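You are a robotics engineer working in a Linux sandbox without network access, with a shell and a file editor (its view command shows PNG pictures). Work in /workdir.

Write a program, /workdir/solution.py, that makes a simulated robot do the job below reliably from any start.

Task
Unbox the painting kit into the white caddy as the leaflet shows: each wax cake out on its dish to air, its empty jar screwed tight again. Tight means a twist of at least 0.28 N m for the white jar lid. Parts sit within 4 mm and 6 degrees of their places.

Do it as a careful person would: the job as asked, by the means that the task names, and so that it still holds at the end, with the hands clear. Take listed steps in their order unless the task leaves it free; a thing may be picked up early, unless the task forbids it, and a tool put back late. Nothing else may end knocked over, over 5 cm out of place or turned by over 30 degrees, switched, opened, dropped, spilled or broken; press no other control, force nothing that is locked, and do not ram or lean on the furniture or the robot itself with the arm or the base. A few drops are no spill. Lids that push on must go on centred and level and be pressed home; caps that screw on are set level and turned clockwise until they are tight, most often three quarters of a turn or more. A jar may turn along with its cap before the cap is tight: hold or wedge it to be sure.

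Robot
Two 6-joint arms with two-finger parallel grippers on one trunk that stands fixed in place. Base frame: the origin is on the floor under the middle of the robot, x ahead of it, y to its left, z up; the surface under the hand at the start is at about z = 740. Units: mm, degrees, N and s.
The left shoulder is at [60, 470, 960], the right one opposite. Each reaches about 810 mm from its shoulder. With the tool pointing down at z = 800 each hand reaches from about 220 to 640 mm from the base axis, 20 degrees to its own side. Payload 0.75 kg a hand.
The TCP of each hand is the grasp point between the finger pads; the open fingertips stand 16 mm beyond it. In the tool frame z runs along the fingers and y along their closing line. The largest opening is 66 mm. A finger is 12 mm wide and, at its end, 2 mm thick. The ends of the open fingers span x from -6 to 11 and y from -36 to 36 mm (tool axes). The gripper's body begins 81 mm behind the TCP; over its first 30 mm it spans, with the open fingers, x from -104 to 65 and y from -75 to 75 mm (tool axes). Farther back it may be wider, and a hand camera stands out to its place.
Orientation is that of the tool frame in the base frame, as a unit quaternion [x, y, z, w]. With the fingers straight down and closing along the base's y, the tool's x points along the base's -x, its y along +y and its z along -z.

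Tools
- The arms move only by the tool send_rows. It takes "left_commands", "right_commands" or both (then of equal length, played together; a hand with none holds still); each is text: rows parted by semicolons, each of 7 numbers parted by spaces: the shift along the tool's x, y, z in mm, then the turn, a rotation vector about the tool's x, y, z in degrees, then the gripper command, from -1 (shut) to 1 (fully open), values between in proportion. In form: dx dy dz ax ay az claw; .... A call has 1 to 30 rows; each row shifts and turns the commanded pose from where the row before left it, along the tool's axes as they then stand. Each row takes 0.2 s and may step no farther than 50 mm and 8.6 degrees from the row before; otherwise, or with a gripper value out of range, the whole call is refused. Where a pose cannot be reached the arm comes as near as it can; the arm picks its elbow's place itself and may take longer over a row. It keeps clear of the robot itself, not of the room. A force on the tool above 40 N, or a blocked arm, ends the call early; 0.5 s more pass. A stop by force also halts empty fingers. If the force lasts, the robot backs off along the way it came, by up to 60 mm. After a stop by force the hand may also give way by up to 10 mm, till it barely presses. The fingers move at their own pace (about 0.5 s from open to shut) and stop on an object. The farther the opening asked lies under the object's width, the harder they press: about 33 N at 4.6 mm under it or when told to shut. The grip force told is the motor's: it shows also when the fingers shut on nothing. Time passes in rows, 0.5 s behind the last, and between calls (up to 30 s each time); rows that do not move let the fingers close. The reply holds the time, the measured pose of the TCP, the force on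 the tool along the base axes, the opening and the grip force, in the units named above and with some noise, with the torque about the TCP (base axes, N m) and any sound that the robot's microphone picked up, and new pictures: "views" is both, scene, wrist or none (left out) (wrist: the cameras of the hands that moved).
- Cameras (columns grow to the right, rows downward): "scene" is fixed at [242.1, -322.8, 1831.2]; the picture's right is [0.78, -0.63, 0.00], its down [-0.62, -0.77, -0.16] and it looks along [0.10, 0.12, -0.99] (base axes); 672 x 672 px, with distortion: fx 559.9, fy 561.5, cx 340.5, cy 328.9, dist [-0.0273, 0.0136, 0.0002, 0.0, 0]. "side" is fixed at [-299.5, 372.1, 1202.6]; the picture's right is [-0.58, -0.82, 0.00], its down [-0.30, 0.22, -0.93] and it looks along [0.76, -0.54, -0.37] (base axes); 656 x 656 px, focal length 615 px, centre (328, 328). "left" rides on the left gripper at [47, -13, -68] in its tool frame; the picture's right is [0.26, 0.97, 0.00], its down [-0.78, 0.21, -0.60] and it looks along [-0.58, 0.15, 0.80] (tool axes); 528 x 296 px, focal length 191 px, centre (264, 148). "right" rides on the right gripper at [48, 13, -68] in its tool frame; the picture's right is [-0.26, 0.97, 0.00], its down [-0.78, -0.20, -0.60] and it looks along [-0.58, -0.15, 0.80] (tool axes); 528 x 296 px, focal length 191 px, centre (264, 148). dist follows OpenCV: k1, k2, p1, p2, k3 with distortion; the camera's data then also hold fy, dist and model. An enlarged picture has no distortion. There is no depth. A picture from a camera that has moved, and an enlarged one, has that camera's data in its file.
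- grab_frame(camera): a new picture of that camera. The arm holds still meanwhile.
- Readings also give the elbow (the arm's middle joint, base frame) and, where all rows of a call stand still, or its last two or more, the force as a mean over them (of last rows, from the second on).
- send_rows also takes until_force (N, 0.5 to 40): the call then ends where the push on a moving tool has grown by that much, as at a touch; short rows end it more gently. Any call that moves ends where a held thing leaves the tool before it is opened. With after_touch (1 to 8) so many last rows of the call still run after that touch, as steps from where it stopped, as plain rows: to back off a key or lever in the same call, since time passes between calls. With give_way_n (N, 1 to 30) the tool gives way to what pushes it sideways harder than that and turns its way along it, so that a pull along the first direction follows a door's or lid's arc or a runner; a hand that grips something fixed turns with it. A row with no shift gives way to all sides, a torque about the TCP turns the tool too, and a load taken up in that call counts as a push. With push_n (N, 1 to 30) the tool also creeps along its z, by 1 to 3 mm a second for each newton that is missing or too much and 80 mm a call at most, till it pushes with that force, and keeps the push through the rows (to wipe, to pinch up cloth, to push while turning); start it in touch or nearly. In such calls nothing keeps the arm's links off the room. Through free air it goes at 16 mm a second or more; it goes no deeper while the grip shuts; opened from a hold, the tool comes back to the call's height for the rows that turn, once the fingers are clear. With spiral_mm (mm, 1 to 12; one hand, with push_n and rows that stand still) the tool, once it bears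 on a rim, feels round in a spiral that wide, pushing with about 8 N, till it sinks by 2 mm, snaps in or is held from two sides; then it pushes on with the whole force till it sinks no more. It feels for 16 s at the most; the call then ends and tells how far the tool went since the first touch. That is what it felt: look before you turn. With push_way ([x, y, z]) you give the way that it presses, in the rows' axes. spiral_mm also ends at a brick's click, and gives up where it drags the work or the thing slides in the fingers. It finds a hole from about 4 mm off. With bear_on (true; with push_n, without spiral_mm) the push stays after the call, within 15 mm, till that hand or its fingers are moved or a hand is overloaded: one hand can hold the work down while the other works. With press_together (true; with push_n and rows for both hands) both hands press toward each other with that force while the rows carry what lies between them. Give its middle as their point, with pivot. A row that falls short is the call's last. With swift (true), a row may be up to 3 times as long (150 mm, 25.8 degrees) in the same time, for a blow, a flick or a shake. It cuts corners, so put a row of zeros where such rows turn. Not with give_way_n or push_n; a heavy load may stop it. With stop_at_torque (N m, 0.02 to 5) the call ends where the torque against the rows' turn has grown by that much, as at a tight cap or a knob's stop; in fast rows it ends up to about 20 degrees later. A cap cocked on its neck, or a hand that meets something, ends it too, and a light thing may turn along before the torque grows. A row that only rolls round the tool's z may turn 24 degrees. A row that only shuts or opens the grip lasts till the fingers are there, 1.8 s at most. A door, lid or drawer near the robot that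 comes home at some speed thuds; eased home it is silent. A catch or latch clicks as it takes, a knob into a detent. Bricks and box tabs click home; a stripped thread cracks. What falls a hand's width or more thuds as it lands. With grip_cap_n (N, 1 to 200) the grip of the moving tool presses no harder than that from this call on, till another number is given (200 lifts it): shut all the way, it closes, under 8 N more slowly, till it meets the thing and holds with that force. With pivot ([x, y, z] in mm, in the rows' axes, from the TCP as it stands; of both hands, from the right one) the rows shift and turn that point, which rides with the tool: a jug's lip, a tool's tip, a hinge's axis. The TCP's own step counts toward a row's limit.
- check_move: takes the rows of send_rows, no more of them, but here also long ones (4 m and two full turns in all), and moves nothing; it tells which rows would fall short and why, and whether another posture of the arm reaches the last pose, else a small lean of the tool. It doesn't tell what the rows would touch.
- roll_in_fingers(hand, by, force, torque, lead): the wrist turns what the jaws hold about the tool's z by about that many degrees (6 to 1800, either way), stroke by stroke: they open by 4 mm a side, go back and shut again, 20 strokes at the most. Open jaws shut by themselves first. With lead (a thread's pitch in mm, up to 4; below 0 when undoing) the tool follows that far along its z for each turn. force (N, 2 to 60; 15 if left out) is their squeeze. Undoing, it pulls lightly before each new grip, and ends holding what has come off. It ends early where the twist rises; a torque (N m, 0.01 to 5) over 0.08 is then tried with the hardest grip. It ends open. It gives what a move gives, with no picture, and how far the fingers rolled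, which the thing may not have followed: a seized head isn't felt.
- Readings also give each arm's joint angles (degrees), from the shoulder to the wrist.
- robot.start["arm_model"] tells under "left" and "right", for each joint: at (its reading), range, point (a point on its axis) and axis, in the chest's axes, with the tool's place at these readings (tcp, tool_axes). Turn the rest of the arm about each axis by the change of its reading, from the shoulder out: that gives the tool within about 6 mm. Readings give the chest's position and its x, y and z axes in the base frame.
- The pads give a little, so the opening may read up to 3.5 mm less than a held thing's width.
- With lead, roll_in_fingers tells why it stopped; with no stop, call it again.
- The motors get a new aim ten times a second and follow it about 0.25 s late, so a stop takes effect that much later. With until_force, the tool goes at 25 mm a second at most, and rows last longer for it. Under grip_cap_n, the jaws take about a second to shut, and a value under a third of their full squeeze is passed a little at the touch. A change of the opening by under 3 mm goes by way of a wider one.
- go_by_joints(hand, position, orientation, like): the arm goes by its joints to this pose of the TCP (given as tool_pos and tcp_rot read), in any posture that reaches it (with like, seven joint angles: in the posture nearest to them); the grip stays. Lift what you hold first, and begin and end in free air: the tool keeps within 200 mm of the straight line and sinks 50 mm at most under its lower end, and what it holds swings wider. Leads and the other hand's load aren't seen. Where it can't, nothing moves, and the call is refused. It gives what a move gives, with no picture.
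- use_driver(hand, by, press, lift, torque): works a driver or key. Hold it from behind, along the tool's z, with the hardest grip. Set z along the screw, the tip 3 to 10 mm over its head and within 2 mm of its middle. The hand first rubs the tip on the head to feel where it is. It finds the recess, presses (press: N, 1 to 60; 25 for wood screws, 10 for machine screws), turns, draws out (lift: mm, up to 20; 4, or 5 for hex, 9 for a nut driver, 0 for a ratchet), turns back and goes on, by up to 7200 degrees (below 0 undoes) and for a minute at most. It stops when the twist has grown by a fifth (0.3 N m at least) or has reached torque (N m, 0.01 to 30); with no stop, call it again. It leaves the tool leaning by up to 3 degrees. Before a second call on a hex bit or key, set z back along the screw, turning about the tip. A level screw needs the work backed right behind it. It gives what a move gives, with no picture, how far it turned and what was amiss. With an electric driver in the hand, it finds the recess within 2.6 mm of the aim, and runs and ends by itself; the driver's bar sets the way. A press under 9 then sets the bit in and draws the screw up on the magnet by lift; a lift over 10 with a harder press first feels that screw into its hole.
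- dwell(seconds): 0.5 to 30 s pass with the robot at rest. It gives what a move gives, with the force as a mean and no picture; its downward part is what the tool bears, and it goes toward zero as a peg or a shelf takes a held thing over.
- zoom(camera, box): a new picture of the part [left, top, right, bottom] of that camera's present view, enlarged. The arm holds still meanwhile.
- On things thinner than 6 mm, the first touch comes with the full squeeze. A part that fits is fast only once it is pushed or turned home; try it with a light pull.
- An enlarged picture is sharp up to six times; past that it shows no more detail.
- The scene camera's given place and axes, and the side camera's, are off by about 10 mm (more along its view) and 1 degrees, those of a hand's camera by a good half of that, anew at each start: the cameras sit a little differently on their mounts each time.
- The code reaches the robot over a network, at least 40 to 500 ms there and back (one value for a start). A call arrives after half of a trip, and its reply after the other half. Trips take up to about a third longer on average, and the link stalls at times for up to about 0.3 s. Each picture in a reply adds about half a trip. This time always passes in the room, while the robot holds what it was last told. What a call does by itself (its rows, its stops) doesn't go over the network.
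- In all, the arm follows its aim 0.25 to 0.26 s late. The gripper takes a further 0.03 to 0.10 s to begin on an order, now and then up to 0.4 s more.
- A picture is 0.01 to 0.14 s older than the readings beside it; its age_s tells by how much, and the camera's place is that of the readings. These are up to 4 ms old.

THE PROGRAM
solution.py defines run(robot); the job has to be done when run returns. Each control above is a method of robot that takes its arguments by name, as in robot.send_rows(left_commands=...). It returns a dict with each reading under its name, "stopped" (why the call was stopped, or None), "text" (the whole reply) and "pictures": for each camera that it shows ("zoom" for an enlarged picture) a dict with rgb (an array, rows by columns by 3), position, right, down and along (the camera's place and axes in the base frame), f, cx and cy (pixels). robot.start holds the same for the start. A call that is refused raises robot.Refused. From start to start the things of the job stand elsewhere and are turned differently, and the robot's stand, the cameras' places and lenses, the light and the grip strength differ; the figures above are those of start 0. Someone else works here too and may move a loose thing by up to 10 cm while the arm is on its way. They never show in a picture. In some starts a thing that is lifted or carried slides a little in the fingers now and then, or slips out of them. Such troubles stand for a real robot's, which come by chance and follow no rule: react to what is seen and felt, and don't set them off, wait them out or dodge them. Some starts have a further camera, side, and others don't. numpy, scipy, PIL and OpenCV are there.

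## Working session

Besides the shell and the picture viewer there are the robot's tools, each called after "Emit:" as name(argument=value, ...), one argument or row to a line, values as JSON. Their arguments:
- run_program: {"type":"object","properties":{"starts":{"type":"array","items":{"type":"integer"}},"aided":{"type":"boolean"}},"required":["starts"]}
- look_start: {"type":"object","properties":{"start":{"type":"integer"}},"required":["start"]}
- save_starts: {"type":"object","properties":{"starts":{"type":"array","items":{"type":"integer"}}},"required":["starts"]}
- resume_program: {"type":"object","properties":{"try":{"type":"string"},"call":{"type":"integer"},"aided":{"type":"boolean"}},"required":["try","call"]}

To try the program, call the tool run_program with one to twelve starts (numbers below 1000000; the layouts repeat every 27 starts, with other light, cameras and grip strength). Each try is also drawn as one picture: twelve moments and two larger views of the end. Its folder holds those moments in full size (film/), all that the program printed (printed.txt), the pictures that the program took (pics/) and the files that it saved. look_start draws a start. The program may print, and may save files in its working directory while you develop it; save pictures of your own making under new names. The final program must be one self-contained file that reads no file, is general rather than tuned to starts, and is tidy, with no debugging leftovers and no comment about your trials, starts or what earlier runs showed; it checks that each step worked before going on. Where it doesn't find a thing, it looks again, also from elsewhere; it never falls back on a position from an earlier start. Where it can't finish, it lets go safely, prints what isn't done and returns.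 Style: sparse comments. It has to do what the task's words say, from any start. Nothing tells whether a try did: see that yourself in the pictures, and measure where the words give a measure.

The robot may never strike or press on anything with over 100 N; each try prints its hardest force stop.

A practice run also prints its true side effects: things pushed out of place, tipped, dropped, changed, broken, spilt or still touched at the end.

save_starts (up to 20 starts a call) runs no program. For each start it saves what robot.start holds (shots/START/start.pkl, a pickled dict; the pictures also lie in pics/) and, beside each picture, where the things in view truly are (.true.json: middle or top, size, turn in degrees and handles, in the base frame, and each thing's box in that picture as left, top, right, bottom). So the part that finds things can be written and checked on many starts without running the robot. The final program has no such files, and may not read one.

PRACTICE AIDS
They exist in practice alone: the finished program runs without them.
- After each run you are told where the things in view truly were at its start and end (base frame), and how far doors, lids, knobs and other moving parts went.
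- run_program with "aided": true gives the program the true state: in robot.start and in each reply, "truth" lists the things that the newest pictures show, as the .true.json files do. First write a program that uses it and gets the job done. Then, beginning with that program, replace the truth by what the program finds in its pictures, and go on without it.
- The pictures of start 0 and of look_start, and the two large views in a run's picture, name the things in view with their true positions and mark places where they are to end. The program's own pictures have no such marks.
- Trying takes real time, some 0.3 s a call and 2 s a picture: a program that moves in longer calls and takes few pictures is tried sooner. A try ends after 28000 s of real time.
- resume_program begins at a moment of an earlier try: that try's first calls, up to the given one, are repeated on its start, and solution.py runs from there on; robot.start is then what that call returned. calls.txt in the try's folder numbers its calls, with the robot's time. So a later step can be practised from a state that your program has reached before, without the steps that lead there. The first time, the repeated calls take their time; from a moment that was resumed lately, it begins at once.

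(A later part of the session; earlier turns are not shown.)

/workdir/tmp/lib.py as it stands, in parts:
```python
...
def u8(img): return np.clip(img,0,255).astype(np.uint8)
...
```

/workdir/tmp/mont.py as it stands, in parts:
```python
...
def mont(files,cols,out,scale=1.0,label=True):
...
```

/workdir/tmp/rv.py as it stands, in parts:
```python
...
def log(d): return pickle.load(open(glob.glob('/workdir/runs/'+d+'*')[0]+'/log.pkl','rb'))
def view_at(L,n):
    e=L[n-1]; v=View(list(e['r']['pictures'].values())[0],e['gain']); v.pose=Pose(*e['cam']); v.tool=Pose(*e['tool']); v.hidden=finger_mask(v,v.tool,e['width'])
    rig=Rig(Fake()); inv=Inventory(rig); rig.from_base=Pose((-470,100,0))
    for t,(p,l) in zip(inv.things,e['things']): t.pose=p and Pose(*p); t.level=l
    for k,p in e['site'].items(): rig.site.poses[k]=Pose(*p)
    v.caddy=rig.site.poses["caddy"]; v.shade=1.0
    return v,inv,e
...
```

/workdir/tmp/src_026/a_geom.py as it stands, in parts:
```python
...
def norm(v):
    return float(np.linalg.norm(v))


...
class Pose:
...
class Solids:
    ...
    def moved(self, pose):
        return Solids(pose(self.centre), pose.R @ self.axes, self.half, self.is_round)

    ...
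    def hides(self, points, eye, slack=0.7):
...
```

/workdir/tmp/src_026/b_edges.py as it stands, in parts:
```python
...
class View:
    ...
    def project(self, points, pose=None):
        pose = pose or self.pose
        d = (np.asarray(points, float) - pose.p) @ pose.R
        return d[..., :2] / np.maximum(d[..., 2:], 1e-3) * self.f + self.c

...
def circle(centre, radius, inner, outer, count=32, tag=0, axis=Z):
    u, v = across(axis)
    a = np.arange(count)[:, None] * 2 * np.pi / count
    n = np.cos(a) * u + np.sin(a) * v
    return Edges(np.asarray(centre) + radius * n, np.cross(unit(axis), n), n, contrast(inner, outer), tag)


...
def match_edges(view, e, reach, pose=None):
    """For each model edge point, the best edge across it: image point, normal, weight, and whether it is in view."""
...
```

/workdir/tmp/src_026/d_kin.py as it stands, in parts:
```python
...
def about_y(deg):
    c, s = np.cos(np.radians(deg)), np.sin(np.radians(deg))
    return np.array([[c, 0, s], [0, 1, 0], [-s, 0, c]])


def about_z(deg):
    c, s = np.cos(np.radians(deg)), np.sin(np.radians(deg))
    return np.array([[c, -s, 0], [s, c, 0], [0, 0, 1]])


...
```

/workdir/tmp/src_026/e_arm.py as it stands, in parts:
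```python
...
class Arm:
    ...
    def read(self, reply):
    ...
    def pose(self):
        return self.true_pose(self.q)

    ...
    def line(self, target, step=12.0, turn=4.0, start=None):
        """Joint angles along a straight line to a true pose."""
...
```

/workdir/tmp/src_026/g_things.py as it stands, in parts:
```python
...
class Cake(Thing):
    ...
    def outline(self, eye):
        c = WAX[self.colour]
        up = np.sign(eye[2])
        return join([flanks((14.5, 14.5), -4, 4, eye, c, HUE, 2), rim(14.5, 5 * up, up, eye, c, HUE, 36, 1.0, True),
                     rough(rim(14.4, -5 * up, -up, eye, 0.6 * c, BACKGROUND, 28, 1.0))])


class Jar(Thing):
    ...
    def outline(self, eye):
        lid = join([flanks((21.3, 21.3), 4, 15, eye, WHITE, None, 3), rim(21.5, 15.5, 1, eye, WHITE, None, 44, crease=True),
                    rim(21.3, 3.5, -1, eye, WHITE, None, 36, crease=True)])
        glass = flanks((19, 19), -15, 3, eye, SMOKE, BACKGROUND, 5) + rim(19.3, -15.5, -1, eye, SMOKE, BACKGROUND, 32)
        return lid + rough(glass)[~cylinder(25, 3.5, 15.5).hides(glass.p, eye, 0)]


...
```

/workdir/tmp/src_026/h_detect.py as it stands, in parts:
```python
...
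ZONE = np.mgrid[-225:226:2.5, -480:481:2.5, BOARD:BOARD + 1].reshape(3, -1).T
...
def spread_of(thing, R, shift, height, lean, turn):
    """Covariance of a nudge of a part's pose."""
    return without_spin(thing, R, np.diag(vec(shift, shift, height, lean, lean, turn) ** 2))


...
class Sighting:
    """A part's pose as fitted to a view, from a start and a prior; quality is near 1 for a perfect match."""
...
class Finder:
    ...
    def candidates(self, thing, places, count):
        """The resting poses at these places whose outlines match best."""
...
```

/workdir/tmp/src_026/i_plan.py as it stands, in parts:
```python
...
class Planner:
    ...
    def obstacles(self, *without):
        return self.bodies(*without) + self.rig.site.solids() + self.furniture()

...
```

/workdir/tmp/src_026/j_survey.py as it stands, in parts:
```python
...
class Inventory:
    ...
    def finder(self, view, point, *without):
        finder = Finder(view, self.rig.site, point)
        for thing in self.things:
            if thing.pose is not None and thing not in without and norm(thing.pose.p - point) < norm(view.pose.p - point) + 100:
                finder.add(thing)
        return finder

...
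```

```bash
cd /workdir && grep -n "TROUBLE 229" -B8 -A22 runs/026_start35/out.txt | cut -c1-200; echo ======; grep -n "TROUBLE 245" -B6 -A52 runs/026_start42/out.txt | cut -c1-200
```

```text
160-  ease True (4.7, 0.8) (-0.1 0.6 12.6 F0) (-0.7 0.6 6.9 F3) (-1.4 0.4 5.3 F1) (-0.9 -0.5 5.0 F1) (-0.8 -1.1 3.4 F1) (-0.0 0.3 2.0 F1) (0.8 1.3 1.8 F2) (1.0 1.1 1.1 F3) (0.9 1.0 0.0 F1)
161-  grip 224 (14.4,) 13.9 0.0 F [-2.4 -2.9  1.4]
162-  look 226 right  [ 0.23  0.2   0.66  0.03 -0.06 -0.01] F [ 0.7  1.  -3.5]
163-  seek lilac tray q 0.83 shown 0.72 tint 1.00 [ -0.19 -61.03 768.17] tilt 0.1 err [-0.19 -0.03  0.17] true tilt 0 yaw 90.0 
164-  => placed [1.26 0.17 0.06]
165-TRANSFER 226 t 424.0 real 711 pink tube left 41 40 [148.72  42.92 772.43] -> [ 65. 105. 803.] final 1+0 q [  50.   59.   54.  -34.   29. -127.] [35. 47. 70. 42. 52. 87.]
166-  look 229 left  [-0.1  -0.53  0.02 -0.07  0.01 -0.13] F [-5.7  6.4  1.8]
167-  seek pink tube q 0.88 shown 1.00 tint 0.97 [149.14  45.13 767.  ] tilt 0.0 err [0.14 0.13 0.  ] true tilt 0 yaw -37.0 
168:TROUBLE 229 Replan the pink tube is not where it was thought to be
169-TRANSFER 229 t 435.4 real 723 pink tube right 40 40 [149.14  45.13 767.  ] -> [ 65. 105. 803.] final 2+0 q [  50.   60.   52.  -37.   38. -122.] [ 47.  50.  64.  28.  30. 136.]
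170-  look 232 right  [ 0.35 -0.78  0.53 -0.07 -0.05 -0.1 ] F [-4.5 -6.1  2.4]
171-  seek pink tube q 0.82 shown 1.00 tint 0.72 [149.27  51.68 769.96] tilt 16.9 err [0.27 6.68 2.96] true tilt 0 yaw -37.0 LEANS
172-TROUBLE 232 Replan the pink tube is not where it was thought to be
173-TRANSFER 232 t 448.4 real 737 pink tube right 38 32 [149.27  51.68 769.96] -> [ 65. 105. 803.] final 2+1 q [  47.   57.   56.  -25.   30. -117.] [ 48.  54.  53.  16.  43. 149.]
174-  look 234 right  [-0.34 -0.02  0.17  0.    0.03 -0.08] F [ 6.3  6.6 -3.6]
175-  seek pink tube q 0.92 shown 0.87 tint 1.00 [149.37  45.12 766.98] tilt 0.0 err [ 0.37  0.12 -0.02] true tilt 0 yaw -37.0 
176-TROUBLE 234 Replan the pink tube is not where it was thought to be
177-TRANSFER 234 t 451.6 real 742 pink tube right 40 40 [149.37  45.12 766.98] -> [ 65. 105. 803.] final 2+0 q [  50.   61.   50.  -38.   40. -120.] [ 47.  50.  64.  28.  30. 136.]
178-  look 236 right  [ 0.58 -0.75 -0.52 -0.13  0.02 -0.09] F [-4.9 -6.6  1.2]
179-  seek pink tube q 0.90 shown 1.00 tint 0.56 [148.62  44.8  767.09] tilt 0.1 err [-0.38 -0.2   0.09] true tilt 0 yaw -37.0 
180-  settle [-0.18  0.67  0.31] -> [-0.18  0.67  0.31 -0.02 -0.04  0.29] 0.6 in 0 F [0.1 0.8 2.2]
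181-  settle [-0.52  0.36  2.9 ] -> [-1.39 -0.47 -0.27  0.1  -0.3   0.31] 0.7 in 1 F [-5.3 -6.6  1.4]
182-  look 240 right  [-0.49  0.02  0.24  0.03 -0.03  0.1 ] F [-5.3 -6.6  1.4]
183-  seek pink tube q 0.81 shown 1.00 tint 0.49 [148.94  44.33 767.19] tilt 0.1 err [-0.06 -0.67  0.19] true tilt 0 yaw -37.0 
184-  settle [-0.57 -0.97 -0.41] -> [-0.57 -0.97 -0.41  0.11 -0.26  0.22] 1.0 in 0 F [-5.3 -6.6  1.4]
185-  grip 241 (0, 30) 23.9 23.3 F [-5.9 -6.4  2.3]
186-  look 246 right  [-0.13  0.35  0.02 -0.07 -0.06 -0.05] F [-0.5  0.2  1.7]
187-  hold q 0.80 shown 0.40 d [ 0.19 -0.    0.09  0.   -0.01  0.  ] w 23.9 [ 65.41 107.48 851.73] tilt 0.3 err [ 0.41  0.48 -0.27] true tilt 1 yaw 22.0
188-  look 248 right  [ 0.1  -0.11  0.03  0.01 -0.    0.03] F [-0.4  0.6  2.4]
189-  hold q 0.75 shown 0.40 d [-0.05 -0.01 -0.03  0.    0.01  0.  ] w 23.9 [ 66.02 105.48 836.87] tilt 0.3 err [ 0.02  0.48 -0.13] true tilt 1 yaw 21.0
190-  ease True (24.7, 0.8) (1.0 0.7 33.5 F0) (0.5 -0.3 28.9 F2) (-0.7 -0.6 25.7 F-0) (-0.9 -0.7 24.8 F1) (0.9 -0.0 24.7 F1) (0.1 -0.6 23.0 F1) (-0.4 -0.2 22.3 F2) (-0.3 -0.3 20.5 F2) (-0.6 -1.1 11.7 
======
180-  look 243 right  [-0.08  0.12  0.01 -0.01  0.02 -0.07] F [ 1.4  1.5 -2.4]
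181-  seek pink tube q 0.83 shown 0.54 tint 1.00 [ 65.36 105.62 802.97] tilt 0.1 err [ 0.36 -0.38 -0.03] true tilt 0 yaw 105.0 
182-  => placed [0.71 0.03 0.07]
183-TRANSFER 243 t 451.7 real 760 blue tube right 16 16 [ 171.29 -193.3   752.5 ] -> [-137.   -30.   761.5]  0+0 q [  26.   48.   74.  -10.   42. -150.] [ 54.  31. 106.  24.  35. 103.]
184-  look 245 right  [ 0.09  0.09  0.09 -0.    0.02 -0.08] F [0.2 0.2 0.9]
185-  seek blue tube q 0.82 shown 0.77 tint 1.00 [ 226.13 -223.42  767.  ] tilt 180.0 err [-7.87  7.58 14.  ] true tilt 90 yaw 47.0 
186:TROUBLE 245 Replan the blue tube is not where it was thought to be
187-TRANSFER 245 t 472.8 real 790 blue tube right 50 -40 [ 226.13 -223.42  767.  ] -> [-137.   -30.   761.5]  1+6 q [ 4. 59. 65. 61. 54. 72.] [  45.   33.  114.   71.   38. -129.]
188-  look 249 right  [-0.19  0.49  0.03 -0.09  0.03  0.06] F [-6.6 -0.8  2.5]
189-  seek blue tube q 0.67 shown 1.00 tint 0.96 [ 228.74 -227.81  768.46] tilt 171.3 err [-5.26  3.19 15.46] true tilt 90 yaw 47.0 LEANS
190-TROUBLE 249 Replan the blue tube is not where it was thought to be
191-TRANSFER 249 t 500.7 real 827 blue tube right 51 -40 [ 228.74 -227.81  768.46] -> [-137.   -30.   761.5]  1+6 q [ 3. 60. 63. 61. 56. 61.] [  45.   33.  114.   71.   38. -129.]
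192-  look 251 right  [ 0.08  0.05 -0.01 -0.01 -0.01 -0.02] F [ 8.2  0.  -3.3]
193-  seek blue tube q 0.71 shown 1.00 tint 1.00 [ 226.86 -231.08  769.51] tilt 162.0 err [-7.14 -0.08 16.51] true tilt 90 yaw 47.0 LEANS
194-TROUBLE 251 Replan the blue tube is not where it was thought to be
195-TRANSFER 251 t 514.9 real 857 blue tube right 43 -40 [ 226.86 -231.08  769.51] -> [-137.   -30.   761.5]  3+6 q [ 25.  47.  85. -68.  23. -67.] [  45.   33.  114.   71.   38. -129.]
196-  look 254 right NOT FIXED [0. 0. 0. 0. 0. 0.] F [0.4 0.1 1.5]
197-  seek blue tube q 0.53 shown 1.00 tint 0.75 [ 227.53 -239.56  769.47] tilt 165.7 err [-6.47 -8.56 16.47] true tilt 90 yaw 47.0 LEANS
198-TROUBLE 254 Replan the blue tube is not where it was thought to be
199-TRANSFER 254 t 544.2 real 893 blue tube right 59 -42 [ 227.53 -239.56  769.47] -> [-137.   -30.   761.5]  1+7 q [-0. 59. 67. 71. 60. 52.] [  42.   34.  116.   74.   40. -134.]
200-  look 257 right  [-0.13  0.24  0.4  -0.01  0.01  0.01] F [-4.  -0.6  2.2]
201-  seek blue tube q 0.59 shown 0.92 tint 1.00 [ 221.81 -219.71  752.5 ] tilt 90.0 err [-12.19  11.29  -0.5 ] true tilt 90 yaw 47.0 
202-TROUBLE 257 Replan the blue tube is not where it was thought to be
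203-TRANSFER 257 t 566.0 real 930 blue tube right -11 -4 [ 221.81 -219.71  752.5 ] -> [-137.   -60.   761.5]  2+0 q [18. 60. 50.  2. 59. 59.] [ 57.  31. 106.   5.  40. -58.]
204-  look 259 right  [ 0.3   0.15 -0.38  0.04 -0.05 -0.09] F [-5.1 -2.3  1.4]
205-  seek blue tube q 0.18 shown 1.00 tint 0.81 [ 208.51 -211.85  767.  ] tilt 0.0 err [-25.49  19.15  14.  ] true tilt 90 yaw 47.0 
206-TROUBLE 259 Trouble the blue tube is not to be seen
207-  grip 260 (45.8,) 45.8 0.1 F [-1.5 -1.4  1.6]
208-SURVEY 269 t 598.3 C [420. -55.   0.] []
209-     pink wax cake [-60.97  36.51 765.95] tilt 0.0 err [ 0.03  0.51 -0.05] true tilt 0 yaw -11.0 placed
210-     blue wax cake [-61.5  -36.09 766.01] tilt 0.0 err [ 0.5  -0.09  0.01] true tilt 0 yaw 56.0 placed
211-     jar [-61.52 104.3  772.34] tilt 0.1 err [ 0.49  0.3  -0.16] true tilt 0 yaw 141.0 placed
212-     jar [ -61.27 -104.45  772.24] tilt 0.0 err [-0.27 -0.45 -0.26] true tilt 0 yaw -131.0 placed
213-     lilac tray [ -2.11  63.02 767.88] tilt 0.0 err [-0.11  0.02 -0.12] true tilt 0 yaw 90.0 placed
214-     lilac tray [ -1.19 -62.79 768.25] tilt 0.1 err [-0.19 -0.79  0.25] true tilt 0 yaw -90.0 placed
215-     pink tube [ 65.36 105.62 802.97] tilt 0.1 err [ 0.36 -0.38 -0.03] true tilt 0 yaw 105.0 placed
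216-     blue tube [ 231.2  -230.65  754.4 ] tilt 86.6 err [-2.8   0.35  1.4 ] true tilt 90 yaw 47.0 
217-     pink pen [ -42.97 -227.73  777.4 ] tilt 90.0 err [ 0.03  0.27 -0.6 ] true tilt 90 yaw 90.0 
218-     blue pen [ -43.02 -337.83  777.4 ] tilt 90.0 err [-0.02  0.17 -0.6 ] true tilt 90 yaw 90.0 
219-     tweezers [ -42.81 -282.3   773.5 ] tilt 90.0 err [ 0.19 -0.3  -0.5 ] true tilt 90 yaw 90.0 
220-TRANSFER 269 t 598.3 real 987 blue tube right 21 4 [ 231.2  -230.65  754.4 ] -> [-137.   -60.   761.5]  2+0 q [  16.   53.   66.    8.   40. -131.] [ 57.  30. 107.   5.  40. 121.]
221-  look 271 right NOT FIXED [0. 0. 0. 0. 0. 0.] F [-3.5 -0.8  0.9]
222-  seek blue tube q 0.85 shown 1.00 tint 0.94 [ 234.03 -231.11  752.48] tilt 90.0 err [ 0.03 -0.11 -0.52] true tilt 90 yaw 47.0 
223-  settle [0.67 0.42 1.12] -> [ 0.67  0.42  1.12  0.02 -0.1  -0.04] 0.6 in 0 F [-6.9 -2.1  1.4]
224-  settle [ 0.66  0.34 -0.75] -> [ 0.66  0.34 -0.75  0.33 -0.23  0.13] 0.4 in 0 F [-10.7  -3.5   5.3]
225-  look 274 right NOT FIXED [0. 0. 0. 0. 0. 0.] F [-10.7  -3.5   5.3]
226-  seek blue tube q 0.89 shown 1.00 tint 0.84 [ 234.07 -230.83  752.45] tilt 90.1 err [ 0.07  0.17 -0.55] true tilt 90 yaw 47.0 
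227-  settle [ 0.71  0.58 -0.78] -> [ 0.71  0.58 -0.78  0.41 -0.15  0.45] 0.9 in 0 F [-10.7  -3.5   5.3]
228-  grip 275 (0, 30) 23.7 24.9 F [-6.2 -2.9  2.7]
229-  look 279 right  [ 0.05 -0.17 -0.01 -0.12  0.03  0.02] F [-0.8 -0.3  1.6]
230-  hold q 0.92 shown 0.85 d [-0.33 -0.03  0.    0.   -0.03 -0.04] w 23.7 [-137.42  -59.76  786.24] tilt 89.9 err [-0.42  0.24  0.24] true tilt 90 yaw -159.0
231-  look 281 right  [ 0.11  0.07 -0.04 -0.04  0.   -0.01] F [0.2 0.8 1.7]
232-  hold q 0.90 shown 0.85 d [-0.12 -0.03  0.1  -0.   -0.06 -0.02] w 23.7 [-136.77  -59.43  769.47] tilt 90.0 err [ 0.23 -0.43  0.47] true tilt 90 yaw -159.0
233-  ease True (-0.3, 2.0) (0.1 0.5 7.7 F0) (-0.1 0.2 1.5 F2) (-0.2 0.2 -0.2 F1)
234-  grip 284 (36,) 35.6 0.1 F [0.7 0.9 1.4]
235-  look 286 right  [-0.01  0.23  0.11 -0.   -0.02  0.03] F [ 0.4  0.6 -2.8]
236-  seek blue tube q 0.90 shown 1.00 tint 0.97 [-137.09  -59.8   761.4 ] tilt 90.1 err [-0.09  0.2   0.4 ] true tilt 90 yaw -159.0 
237-  => down [ 0.22  0.1  90.09]
238-TRANSFER 286 t 653.8 real 1037 blue tube right -30 60 [-137.09  -59.8   761.4 ] -> [  65. -105.  803.] final 3+1 q [ 70.  47.  79. -20.  77. 147.] [17. 55. 67. 58. 83. 55.]
```

```bash
cd /workdir && grep -n "TROUBLE 316" -B5 -A28 runs/026_start34/out.txt | cut -c1-420; cat tmp/rv.py
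```

```text
225-  seek pink pen q 0.76 shown 0.71 tint 0.75 [ -42.58 -228.01  777.48] tilt 90.0 err [ 0.42 -0.01 -0.52] true tilt 90 yaw 90.0 
226-  settle [ 0.95  0.02 -0.37] -> [ 0.95  0.02 -0.37  0.24 -0.31 -0.44] 0.8 in 0 F [-0.1  1.   1.2]
227-  settle [-0.06 -0.8  -0.15] -> [-0.06 -0.8  -0.15 -0.02  0.11 -0.16] 0.4 in 0 F [0.3 0.8 1.6]
228-  look 316 right  [-0.01  0.14  0.03  0.05 -0.01  0.02] F [0.3 0.8 1.6]
229-  seek pink pen q 0.70 shown 0.85 tint 0.83 [ -38.82 -228.05  777.48] tilt 90.0 err [ 4.18 -0.05 -0.52] true tilt 90 yaw 90.0 
230:TROUBLE 316 Replan the pink pen is not where it was thought to be
231-TRANSFER 316 t 570.3 real 911 pink pen right -31 60 [ -38.82 -228.05  777.48] -> [ 65.  52. 817.] final 5+1 q [ 39.  23. 124. -62.  26.  98.] [ 58.  57.  63. -72.  47. -70.]
232-  look 318 right  [-0.07  0.14 -0.15  0.   -0.01  0.  ] F [ 0.4  0.2 -3.2]
233-  seek pink pen q 0.69 shown 0.72 tint 0.75 [ -41.16 -228.22  777.23] tilt 90.0 err [ 1.84 -0.22 -0.77] true tilt 90 yaw 90.0 
234-  settle [-0.48  0.1  -0.64] -> [-0.48  0.1  -0.64 -0.14  0.07 -0.37] 0.4 in 0 F [0.1 0.5 1.6]
235-  settle [-0.53 -0.6  -0.33] -> [-0.53 -0.6  -0.33 -0.04  0.06 -0.46] 0.4 in 0 F [0.1 1.  1.8]
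236-  look 321 right  [-0.01  0.04  0.03  0.04 -0.01  0.02] F [0.1 1.  1.8]
237-  seek pink pen q 0.75 shown 0.86 tint 0.83 [ -37.03 -227.98  777.5 ] tilt 90.0 err [ 5.97  0.02 -0.5 ] true tilt 90 yaw 90.0 
238-  settle [ 3.58 -0.46 -0.11] -> [-0.54 -1.12  0.63 -0.4   0.79 -0.75] 1.3 in 3 F [0.3 0.5 1.1]
239-  grip 325 (0, 30) 8.7 33.3 F [0.  0.2 1.3]
240-  look 329 right  [ 0.37 -0.01  0.24  0.01 -0.08 -0.09] F [-3.1 -4.7  1. ]
241-  hold q 0.50 shown 0.28 d [-4.59 -0.05  1.95 -0.39  0.27 -0.58] w 8.7 [ 63.21  51.32 875.27] tilt 1.3 err [ 2.21  0.32 -9.73] true tilt 0 yaw -116.0
242-  look 333 right  [-0.18 -0.01 -0.16 -0.    0.03 -0.02] F [0.6 0.3 1.1]
243-  hold q 0.69 shown 0.26 d [-0.08 -0.16  0.13  0.71  3.13  1.07] w 8.7 [ 63.92  52.7  866.65] tilt 3.5 err [ 2.92  0.7  -9.35] true tilt 1 yaw -117.0
244-  ease False (43.7, 1.5) (2.5 2.1 49.6 F0) (-0.4 -0.4 42.9 F-0) (-0.0 -2.1 42.0 F1) (0.0 0.7 40.4 F2) (-0.2 1.1 35.0 F1) (0.1 -0.4 27.0 F2) (2.1 -0.5 22.4 F3) (3.2 0.5 18.1 F4) (3.1 0.5 17.8 F8) (3.0 0.4 17.8 F7) (2.9 0.4 17.9 F7) (1.8 -0.2 17.8 F9) (1.5 -0.3 17.7 F8) (1.4 -0.2 17.8 F10) (-0.4 -0.5 17.8 F10)
245-  look 350 right  [ 0.24 -0.04  0.17 -0.01 -0.06 -0.06] F [-3.3 -6.   0.6]
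246-  hold q 0.56 shown 0.32 d [ 0.09 -0.13  0.65  0.4   6.08  0.73] w 8.7 [ 65.71  51.67 867.92] tilt 6.3 err [  3.71   0.67 -10.08] true tilt 2 yaw -116.0
247-  ease True (43.7, 1.5) (6.9 0.7 50.8 F0) (3.8 -1.2 45.6 F0) (1.8 1.9 47.2 F0) (0.3 0.8 45.5 F-0) (-0.4 0.3 45.4 F1) (-0.2 0.7 42.7 F0) (0.6 -0.2 42.1 F2) (-0.6 -1.4 38.6 F0) (0.6 -0.2 33.3 F2) (1.0 0.5 26.9 F1) (2.7 -0.2 21.4 F3) (3.2 0.2 19.2 F4) (3.2 0.2 14.6 F4) (1.6 -0.1 7.2 F3) (1.7 -0.2 1.5 F4) (0.3 -0.9 -2.1 F2)
248-  grip 366 (22,) 22.0 0.1 F [ 0.1 -0.4  1.5]
249-  look 368 right  [ 0.71  0.74 -0.65  0.05  0.03 -0.05] F [ 0.8  0.9 -2.9]
250-  seek pink pen q 0.80 shown 0.41 tint 0.70 [ 64.36  51.7  817.  ] tilt 0.1 err [ 1.36  0.7  -0.  ] true tilt 2 yaw -114.0 
251-  => placed [0.68 0.   0.13]
252-TRANSFER 368 t 626.8 real 996 blue pen right -45 45 [ -43.16 -337.63  777.4 ] -> [ 65. -52. 817.] final 7+0 q [ 19.  20. 148.  28. -37.  -3.] [ 51.  48.  72. -51.  54. -75.]
253-  look 372 right  [-0.48 -0.44  0.43  0.02  0.1   0.08] F [ 1.4  0.1 -0.3]
254-  seek blue pen q 0.64 shown 0.63 tint 0.67 [ -43.01 -336.5   777.46] tilt 89.9 err [-0.01 -0.5  -0.54] true tilt 90 yaw 90.0 
255-  settle [-0.07 -0.47 -0.5 ] -> [-0.07 -0.47 -0.5  -0.07  0.06 -0.2 ] 0.4 in 0 F [-1.6 -0.5  2.1]
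256-  settle [-0.2  -0.26  0.2 ] -> [-0.2  -0.26  0.2  -0.11 -0.03 -0.09] 0.2 in 0 F [-1.9 -0.2  2.5]
257-  look 375 right NOT FIXED [0. 0. 0. 0. 0. 0.] F [-1.9 -0.2  2.5]
258-  seek blue pen q 0.71 shown 0.86 tint 0.83 [ -43.63 -336.77  777.93] tilt 89.9 err [-0.63 -0.77 -0.07] true tilt 90 yaw 90.0 
# replay helpers: log(d), view_at(L,n) -> (view, inv)
exec(open('/workdir/tmp/lib.py').read())
class Fake:
    def __init__(s): s.start=pickle.load(open('/workdir/shots/0/start.pkl','rb'))
def log(d): return pickle.load(open(glob.glob('/workdir/runs/'+d+'*')[0]+'/log.pkl','rb'))
def view_at(L,n):
    e=L[n-1]; v=View(list(e['r']['pictures'].values())[0],e['gain']); v.pose=Pose(*e['cam']); v.tool=Pose(*e['tool']); v.hidden=finger_mask(v,v.tool,e['width'])
    rig=Rig(Fake()); inv=Inventory(rig); rig.from_base=Pose((-470,100,0))
    for t,(p,l) in zip(inv.things,e['things']): t.pose=p and Pose(*p); t.level=l
    for k,p in e['site'].items(): rig.site.poses[k]=Pose(*p)
    v.caddy=rig.site.poses["caddy"]; v.shade=1.0
    return v,inv,e
def overlay(L,n,k=2,site=False):
    v,inv,e=view_at(L,n); im=draw(v,np.zeros((0,3)),k=k)
    for i,p in e.get('sights',[]):
        p=Pose(*p); th=inv.things[i]; draw(v,th.outline(p.inv()(v.pose.p)).moved(p),k=k,im=im)
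    if site: ed=inv.rig.site.edges(v); draw(v,ed,k=k,im=im,ok=np.zeros(len(ed),bool))
    cv2.putText(im,str(n),(5,20),0,0.7,(255,255,0),2)
    return im
if __name__=='__main__' and len(sys.argv)>2 and sys.argv[0].endswith('rv.py'):
    ims=[]
    for a in sys.argv[1:]:
        if 'start' in a: L=log(a)
        else: ims.append(overlay(L,int(a.rstrip('s')),1.5 if len(sys.argv)<7 else 1,a.endswith('s')))
    mont(ims,2 if len(ims)<5 else 3,'/workdir/tmp/m.png')
```

```bash
cd /workdir && python tmp/rv.py 026_start42 245 249 257 259 && cp tmp/m.png tmp/m1.png && python tmp/rv.py 026_start34 316 321 329 333 && cp tmp/m.png tmp/m2.png
```

```text
(no output)
```

View /workdir/tmp/m1.png

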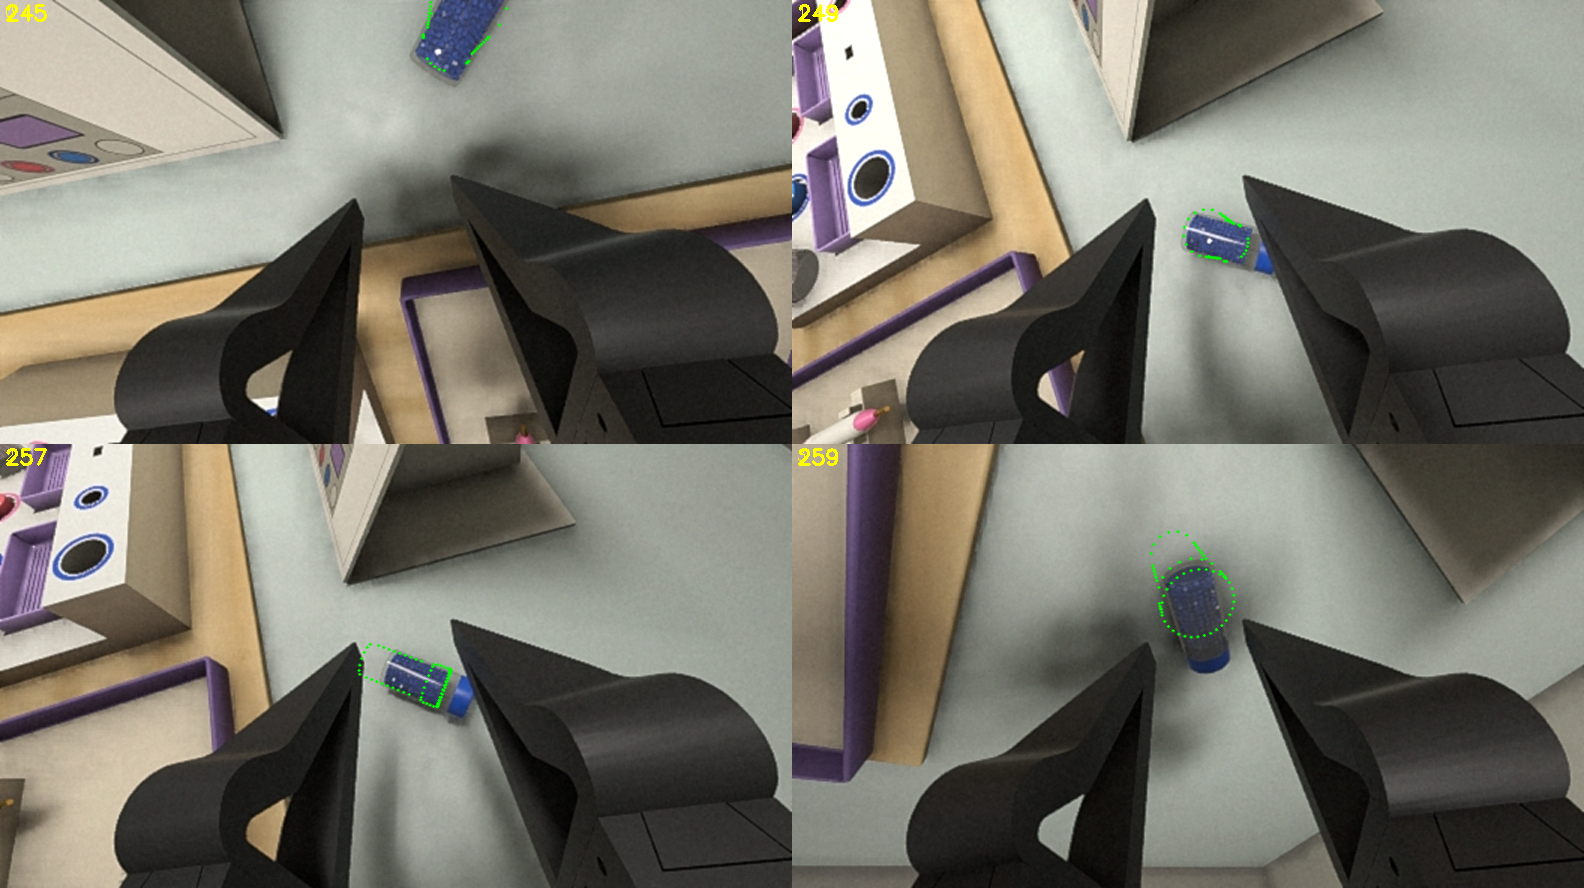

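View /workdir/tmp/m2.png

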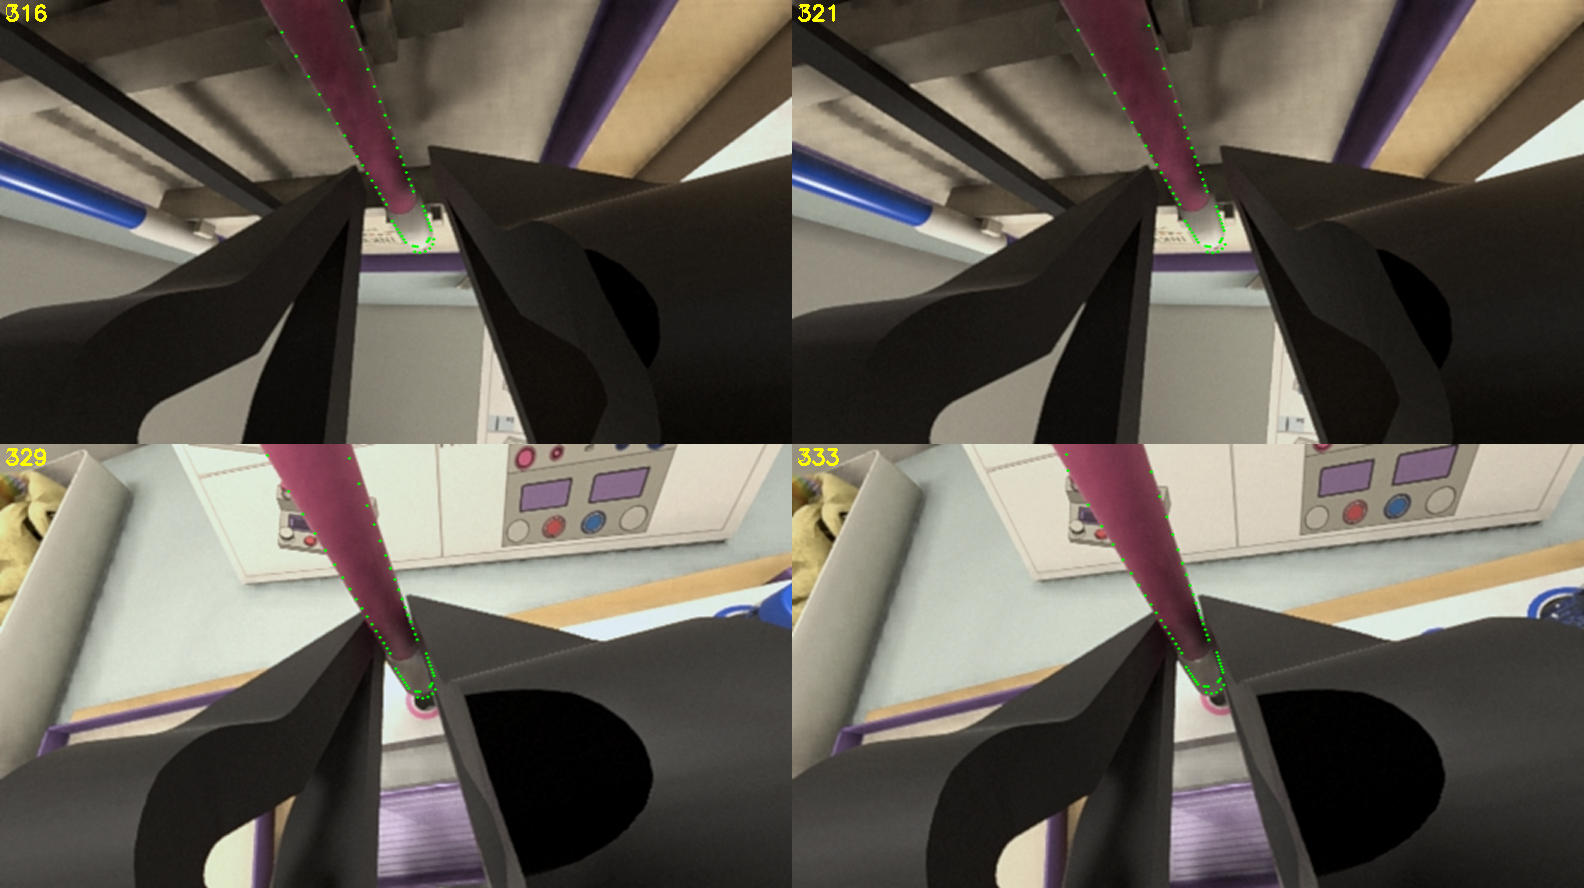

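```bash
cd /workdir && cat src/b_edges.py | sed -n 1,200p
```

```text
# ---------------------------------------------------------------- pictures and edge fitting

WHITE = vec(225, 225, 220)
WOOD = vec(190, 155, 100)
CREAM = vec(215, 200, 175)
PURPLE = vec(85, 58, 110)
LILAC = vec(175, 135, 195)
BLACK = vec(35, 35, 35)
SHADE = vec(140, 140, 135)
GREEN = vec(175, 190, 185)
RING = {"pink": vec(240, 140, 185), "blue": vec(65, 105, 205)}
PLASTIC = {"pink": vec(235, 115, 165), "blue": vec(35, 85, 200)}
WAX = {"pink": vec(240, 110, 115), "blue": vec(70, 140, 215)}
HUE = "hue"
FINE, ROUGH, CREASE = 1, 2, 3


class View:
    """A picture without distortion; pose takes camera axes (right, down, along) to the base frame."""

    def __init__(self, pic, gain=1.0):
        rgb = np.ascontiguousarray(pic["rgb"])
        self.f, self.c = float(pic["f"]), vec(pic["cx"] - 0.5, pic["cy"] - 0.5)
        if pic.get("dist") is not None:
            K = np.array([[self.f, 0, self.c[0]], [0, pic.get("fy", self.f), self.c[1]], [0, 0, 1]])
            square = K.copy()
            square[1, 1] = self.f
            rgb = cv2.undistort(rgb, K, np.asarray(pic["dist"], float), None, square)
        self.img = (rgb * gain).astype(np.float32)
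        self.size = vec(rgb.shape[1], rgb.shape[0])
        u, _, vt = np.linalg.svd(np.stack([pic["right"], pic["down"], pic["along"]], 1))
        self.told = Pose(pic["position"], u @ vt)
        self.pose = self.told
        self.hidden = np.zeros(rgb.shape[:2], np.float32)
        self.tints, self.chroma, self.shade, self.caddy = {}, None, 0.0, Pose()

    def tint(self, thing):
        if thing.name not in self.tints:
            self.chroma = self.chroma or chroma(self.img)
            self.tints[thing.name] = thing.tint(*self.chroma, self.shade).astype(np.float32)
        return self.tints[thing.name]

    def project(self, points, pose=None):
        pose = pose or self.pose
        d = (np.asarray(points, float) - pose.p) @ pose.R
        return d[..., :2] / np.maximum(d[..., 2:], 1e-3) * self.f + self.c

    def inside(self, uv, margin=3):
        return ((uv > margin) & (uv < self.size - 1 - margin)).all(-1)

    def open_at(self, uv):
        return self.inside(uv, 4) & (self.sample(uv, self.hidden) < 0.5)

    def sample(self, uv, img=None):
        uv = np.clip(np.asarray(uv), -1e4, 1e4).astype(np.float32)
        img = self.img if img is None else img
        grid = np.resize(uv, (uv.size // 2048 + 1, min(uv.size // 2 + 1, 1024), 2))
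        out = cv2.remap(img, grid, None, cv2.INTER_LINEAR, borderMode=cv2.BORDER_REPLICATE)
        return out.reshape(-1, *img.shape[2:])[:uv.size // 2].reshape(uv.shape[:-1] + img.shape[2:])

    def scale(self, point):
        """Pixels per millimetre at a point."""
        return self.f / max((np.asarray(point) - self.pose.p) @ self.pose.R[:, 2], 1.0)


class Edges:
    """Points on edges, with tangent t, outward direction n and the step in log colour along n."""

    def __init__(self, p, t, n, step, tag=0):
        self.p = np.asarray(p, float).reshape(-1, 3)
        self.t, self.n, self.step = (np.broadcast_to(a, self.p.shape).astype(float) for a in (t, n, step))
        self.tag = np.broadcast_to(tag, len(self.p)).copy()

    def __len__(self):
        return len(self.p)

    def __getitem__(self, k):
        return Edges(self.p[k], self.t[k], self.n[k], self.step[k], self.tag[k])

    def __add__(self, other):
        return join([self, other])

    def moved(self, pose):
        return Edges(pose(self.p), self.t @ pose.R.T, self.n @ pose.R.T, self.step, self.tag)


def join(parts):
    return Edges(*(np.concatenate([getattr(e, k) for e in parts]) for k in ("p", "t", "n", "step", "tag")))


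def contrast(inner, outer):
    """Colour step across an edge. With no outer colour any step will do; with HUE, light and shade don't count."""
    if outer is HUE:
        step = contrast(inner, vec(195, 188, 172))
        return step - step.mean()
    return np.zeros(3) if outer is None else np.log((outer + 10) / (inner + 10))


def circle(centre, radius, inner, outer, count=32, tag=0, axis=Z):
    u, v = across(axis)
    a = np.arange(count)[:, None] * 2 * np.pi / count
    n = np.cos(a) * u + np.sin(a) * v
    return Edges(np.asarray(centre) + radius * n, np.cross(unit(axis), n), n, contrast(inner, outer), tag)


def segment(a, b, out, inner, outer, count, tag=0):
    a, b = np.asarray(a, float), np.asarray(b, float)
    s = (np.arange(count)[:, None] + 1.0) / (count + 1)
    return Edges(a + s * (b - a), unit(b - a), out, contrast(inner, outer), tag)


def rectangle(centre, hx, hy, inner, outer, gap=5.0, tag=0, trim=0.0):
    parts = []
    for out, along, reach, half in ((X, Y, hx, hy), (-X, Y, hx, hy), (Y, X, hy, hx), (-Y, X, hy, hx)):
        mid, half = np.asarray(centre) + out * reach, half - trim
        parts.append(segment(mid - along * half, mid + along * half, out, inner, outer, max(3, int(2 * half / gap)), tag))
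    return join(parts)


def image_normals(view, e, pose=None):
    uv = view.project(e.p, pose)
    t = unit(view.project(e.p + 0.2 * e.t, pose) - uv)
    n = np.stack([t[:, 1], -t[:, 0]], 1)
    n *= np.where(((view.project(e.p + 0.2 * e.n, pose) - uv) * n).sum(1) < 0, -1, 1)[:, None]
    return uv, t, n


def match_edges(view, e, reach, pose=None):
    """For each model edge point, the best edge across it: image point, normal, weight, and whether it is in view."""
    uv, t, n = image_normals(view, e, pose)
    s = np.arange(-np.ceil(reach) - 3, np.ceil(reach) + 3.01, 0.5)
    line = uv[:, None] + s[None, :, None] * n[:, None]
    profile = sum(view.sample(line + k * t[:, None]) for k in (-1, 0, 1)) / 3
    level = np.log(profile + 10)
    step = level[:, 6:] - level[:, :-6]
    want = unit(e.step)[:, None]
    along = (step * want).sum(2)
    rest = step - along[..., None] * want
    size = np.linalg.norm(e.step, axis=1)[:, None]
    by_hue = (np.abs(e.step.sum(1, keepdims=True)) < 1e-6) & (size > 0)
    stray = np.linalg.norm(rest - np.where(by_hue, 1.0, 0.6)[..., None] * rest.mean(2, keepdims=True), axis=2)
    rise = profile[:, 5:-1] - profile[:, 1:-5]
    sharp = by_hue * (rise * want).sum(2) + np.where(by_hue, 0.4 * np.maximum(want[..., 0] - 0.2, 0), 1.0) * np.linalg.norm(rise, axis=2)
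    free = np.linalg.norm(step, axis=2)
    score = np.where(size > 0, np.minimum(along, 1.3 * size) - np.where(by_hue, 0.25, 0.7) * stray, np.minimum(free, 0.5))
    peak = np.zeros_like(sharp, bool)
    peak[:, 1:-1] = (sharp[:, 1:-1] >= sharp[:, :-2]) & (sharp[:, 1:-1] > sharp[:, 2:])
    s = s[3:-3]
    peak &= np.abs(s) <= reach + 0.5
    peak &= view.sample(line[:, 3:-3], view.hidden) < 0.5
    rated = np.where(peak, score * (1 - 0.5 * (s / (reach + 1)) ** 2), -1)
    k, rows = np.clip(rated.argmax(1), 1, len(s) - 2), np.arange(len(e))
    a, b, c = sharp[rows, k - 1], sharp[rows, k], sharp[rows, k + 1]
    offset = s[k] + 0.5 * np.clip(0.5 * (a - c) / np.minimum(a - 2 * b + c, -1e-6), -1, 1)
    seen = view.open_at(uv)
    weight = np.clip(score[rows, k] / np.maximum(0.4 * size[:, 0], 0.12), 0, 1) * (rated[rows, k] > 0.05) * seen
    return uv + offset[:, None] * n, n, weight, seen


class Fit:
    """Result of fit_edges: parameters, their covariance, and the share of the edges in view that were found."""

    def __init__(self, x, cov, found, seen, tags):
        self.x, self.cov, self.found, self.seen, self.tags = x, cov, found, seen, tags
        self.count = int(found.sum())
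        self.share = self.count / max(seen.sum(), 1)


def fit_edges(scene, x, spread, reaches=(6, 4, 2.5, 2), prior=None, noise=1.2):
    """Adjusts x till the edges lie on those of the pictures; scene(x) lists (view, edges, camera pose, in sight)."""
    x = np.array(x, float)
    centre = x.copy() if prior is None else np.asarray(prior, float)
    spread = np.asarray(spread, float)
    pull = np.diag(spread ** -2.0) if spread.ndim == 1 else np.linalg.inv(spread)

    def points(x):
        return np.concatenate([v.project(e.p, pose) for v, e, pose, _ in scene(x)])

    for reach in reaches:
        now = scene(x)
        found = [match_edges(v, e, reach, pose) for v, e, pose, _ in now]
        target, n, weight, seen = (np.concatenate(a) for a in zip(*found))
        sight = np.concatenate([np.broadcast_to(s, len(e)) for _, e, _, s in now])
        tags = np.concatenate([e.tag for _, e, _, _ in now])
        slack = np.where(tags == ROUGH, 1.8, 1.0)
        weight, seen, uv = weight * sight, seen & sight, points(x)
        J = np.stack([((points(x + 0.02 * d) - uv) * n).sum(1) / 0.02 for d in np.eye(len(x))], 1)
        gap = ((target - uv) * n).sum(1)
        dx = np.zeros(len(x))
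        for width in np.geomspace(reach, max(0.2 * reach, 0.6), 6):
            w = weight / (1 + ((gap - J @ dx) / (width * slack)) ** 2) ** 2 / (noise * slack) ** 2
            info = J.T @ (J * w[:, None]) + pull
            dx = np.linalg.solve(info, J.T @ (w * gap) + pull @ (centre - x))
        x = x + dx
    return Fit(x, np.linalg.inv(info), (weight > 0.3) & (np.abs(gap - J @ dx) < 1.2 * slack), seen, tags)
```

```bash
cd /workdir && cat > tmp/t27.py <<'EOF'
# t27.py RUN n thing x y z tilt yaw [n ...]: crop with matches at a given pose
exec(open('/workdir/tmp/rv.py').read().split("if __name__")[0])
def crop(v,th,pose,around,k=6,half=55,at=None,reach=2.5):
    e=th.outline(pose.inv()(v.pose.p)).moved(pose)
    tgt,n,w,seen=match_edges(v,e,reach); uv=v.project(e.p)
    sight=~around.hides(e.p,v.pose.p,1.2)
    c=v.project(pose.p if at is None else pose(at)); o=c-half
    M=np.float32([[k,0,-k*o[0]],[0,k,-k*o[1]]]); im=u8(255*(cv2.warpAffine(v.img,M,(2*half*k,2*half*k),flags=cv2.INTER_CUBIC).clip(0,255)/255)**0.7)
    for a,b,ww,s,si in zip(uv,tgt,w,seen,sight):
        if not s: continue
        A,B=[tuple((k*(p-o)).round().astype(int).tolist()) for p in (a,b)]
        cv2.circle(im,A,2,(0,0,255) if not si else (0,255,0) if ww>0.3 else (255,0,0),-1)
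        if ww>0.3 and si: cv2.line(im,A,B,(255,255,0),1)
    return im
if __name__=='__main__':
  ims=[]
  L=log('026_start34')
  for n in (316,321):
    v,inv,e=view_at(L,n); th=inv.things[8]; pose=Pose((-43,-228,777.5),about_y(-90)); print(th.pose.R[:,2])
    ims.append(crop(v,th,pose,inv.planner.obstacles(th),8,32,(0,0,-20)))
  v,inv,e=view_at(L,329); th=inv.things[8]; pose=Pose((61,51,885))
  ims.append(crop(v,th,pose,inv.planner.obstacles(th),8,32,(0,0,-20)))
  L=log('026_start42')
  for n in (249,257,259):
    v,inv,e=view_at(L,n); th=inv.things[7]; R=about_z(-47)@about_y(90); pose=Pose((234,-231,752.5),R)
    s=Sighting(th,v,inv.planner.obstacles(th),pose,spread_of(th,R,6,.3,.3,10),4,True); print(n,s.quality,s.tint,s.pose.p,s.pose.R[:,2])
    ims.append(crop(v,th,s.pose,inv.planner.obstacles(th),5,51))
    F=inv.finder(v,th.pose.p,th)
    for p,l in F.candidates(th,ZONE[np.linalg.norm((ZONE-th.pose.p)[:,:2],axis=1)<100],6): print('   ',p.p,p.R[:,2],l)
  mont(ims,3,'/workdir/tmp/m.png')
EOF
python tmp/t27.py
```

```text
[-1.    0.01  0.  ]
[-1.    0.01  0.  ]
249 0.76845298281092 0.9543608 [ 234.76 -231.65  752.5 ] [ 0.74 -0.67  0.  ]
    [ 217.5  -240.    760.23] [0.66 0.69 0.31] False
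    [ 222.5 -220.   752.5] [ 0.72 -0.69  0.  ] True
    [ 217.5  -242.5   760.23] [0.41 0.86 0.31] False
    [ 222.5  -202.5   760.23] [-0.04 -0.95  0.31] False
    [ 202.5  -222.5   760.23] [ 0.94 -0.15  0.31] False
    [ 225.   -247.5   760.23] [0.11 0.94 0.31] False
257 0.8578088578088574 0.99474144 [ 233.79 -230.63  752.49] [ 0.75 -0.67  0.  ]
    [ 207.5  -237.5   760.23] [0.9  0.3  0.31] False
    [ 222.5 -220.   752.5] [ 0.72 -0.69  0.  ] True
    [ 225. -240.  767.] [0. 0. 1.] True
    [ 197.5  -232.5   760.23] [0.94 0.15 0.31] False
    [ 225.   -205.    760.23] [-0.19 -0.93  0.31] False
    [ 225.  -202.5  752.5] [-0.11 -0.99  0.  ] True
259 0.7093242148166361 0.55537045 [ 232.91 -230.46  752.49] [ 0.74 -0.68 -0.  ]
    [ 207.5 -212.5  767. ] [0. 0. 1.] True
```

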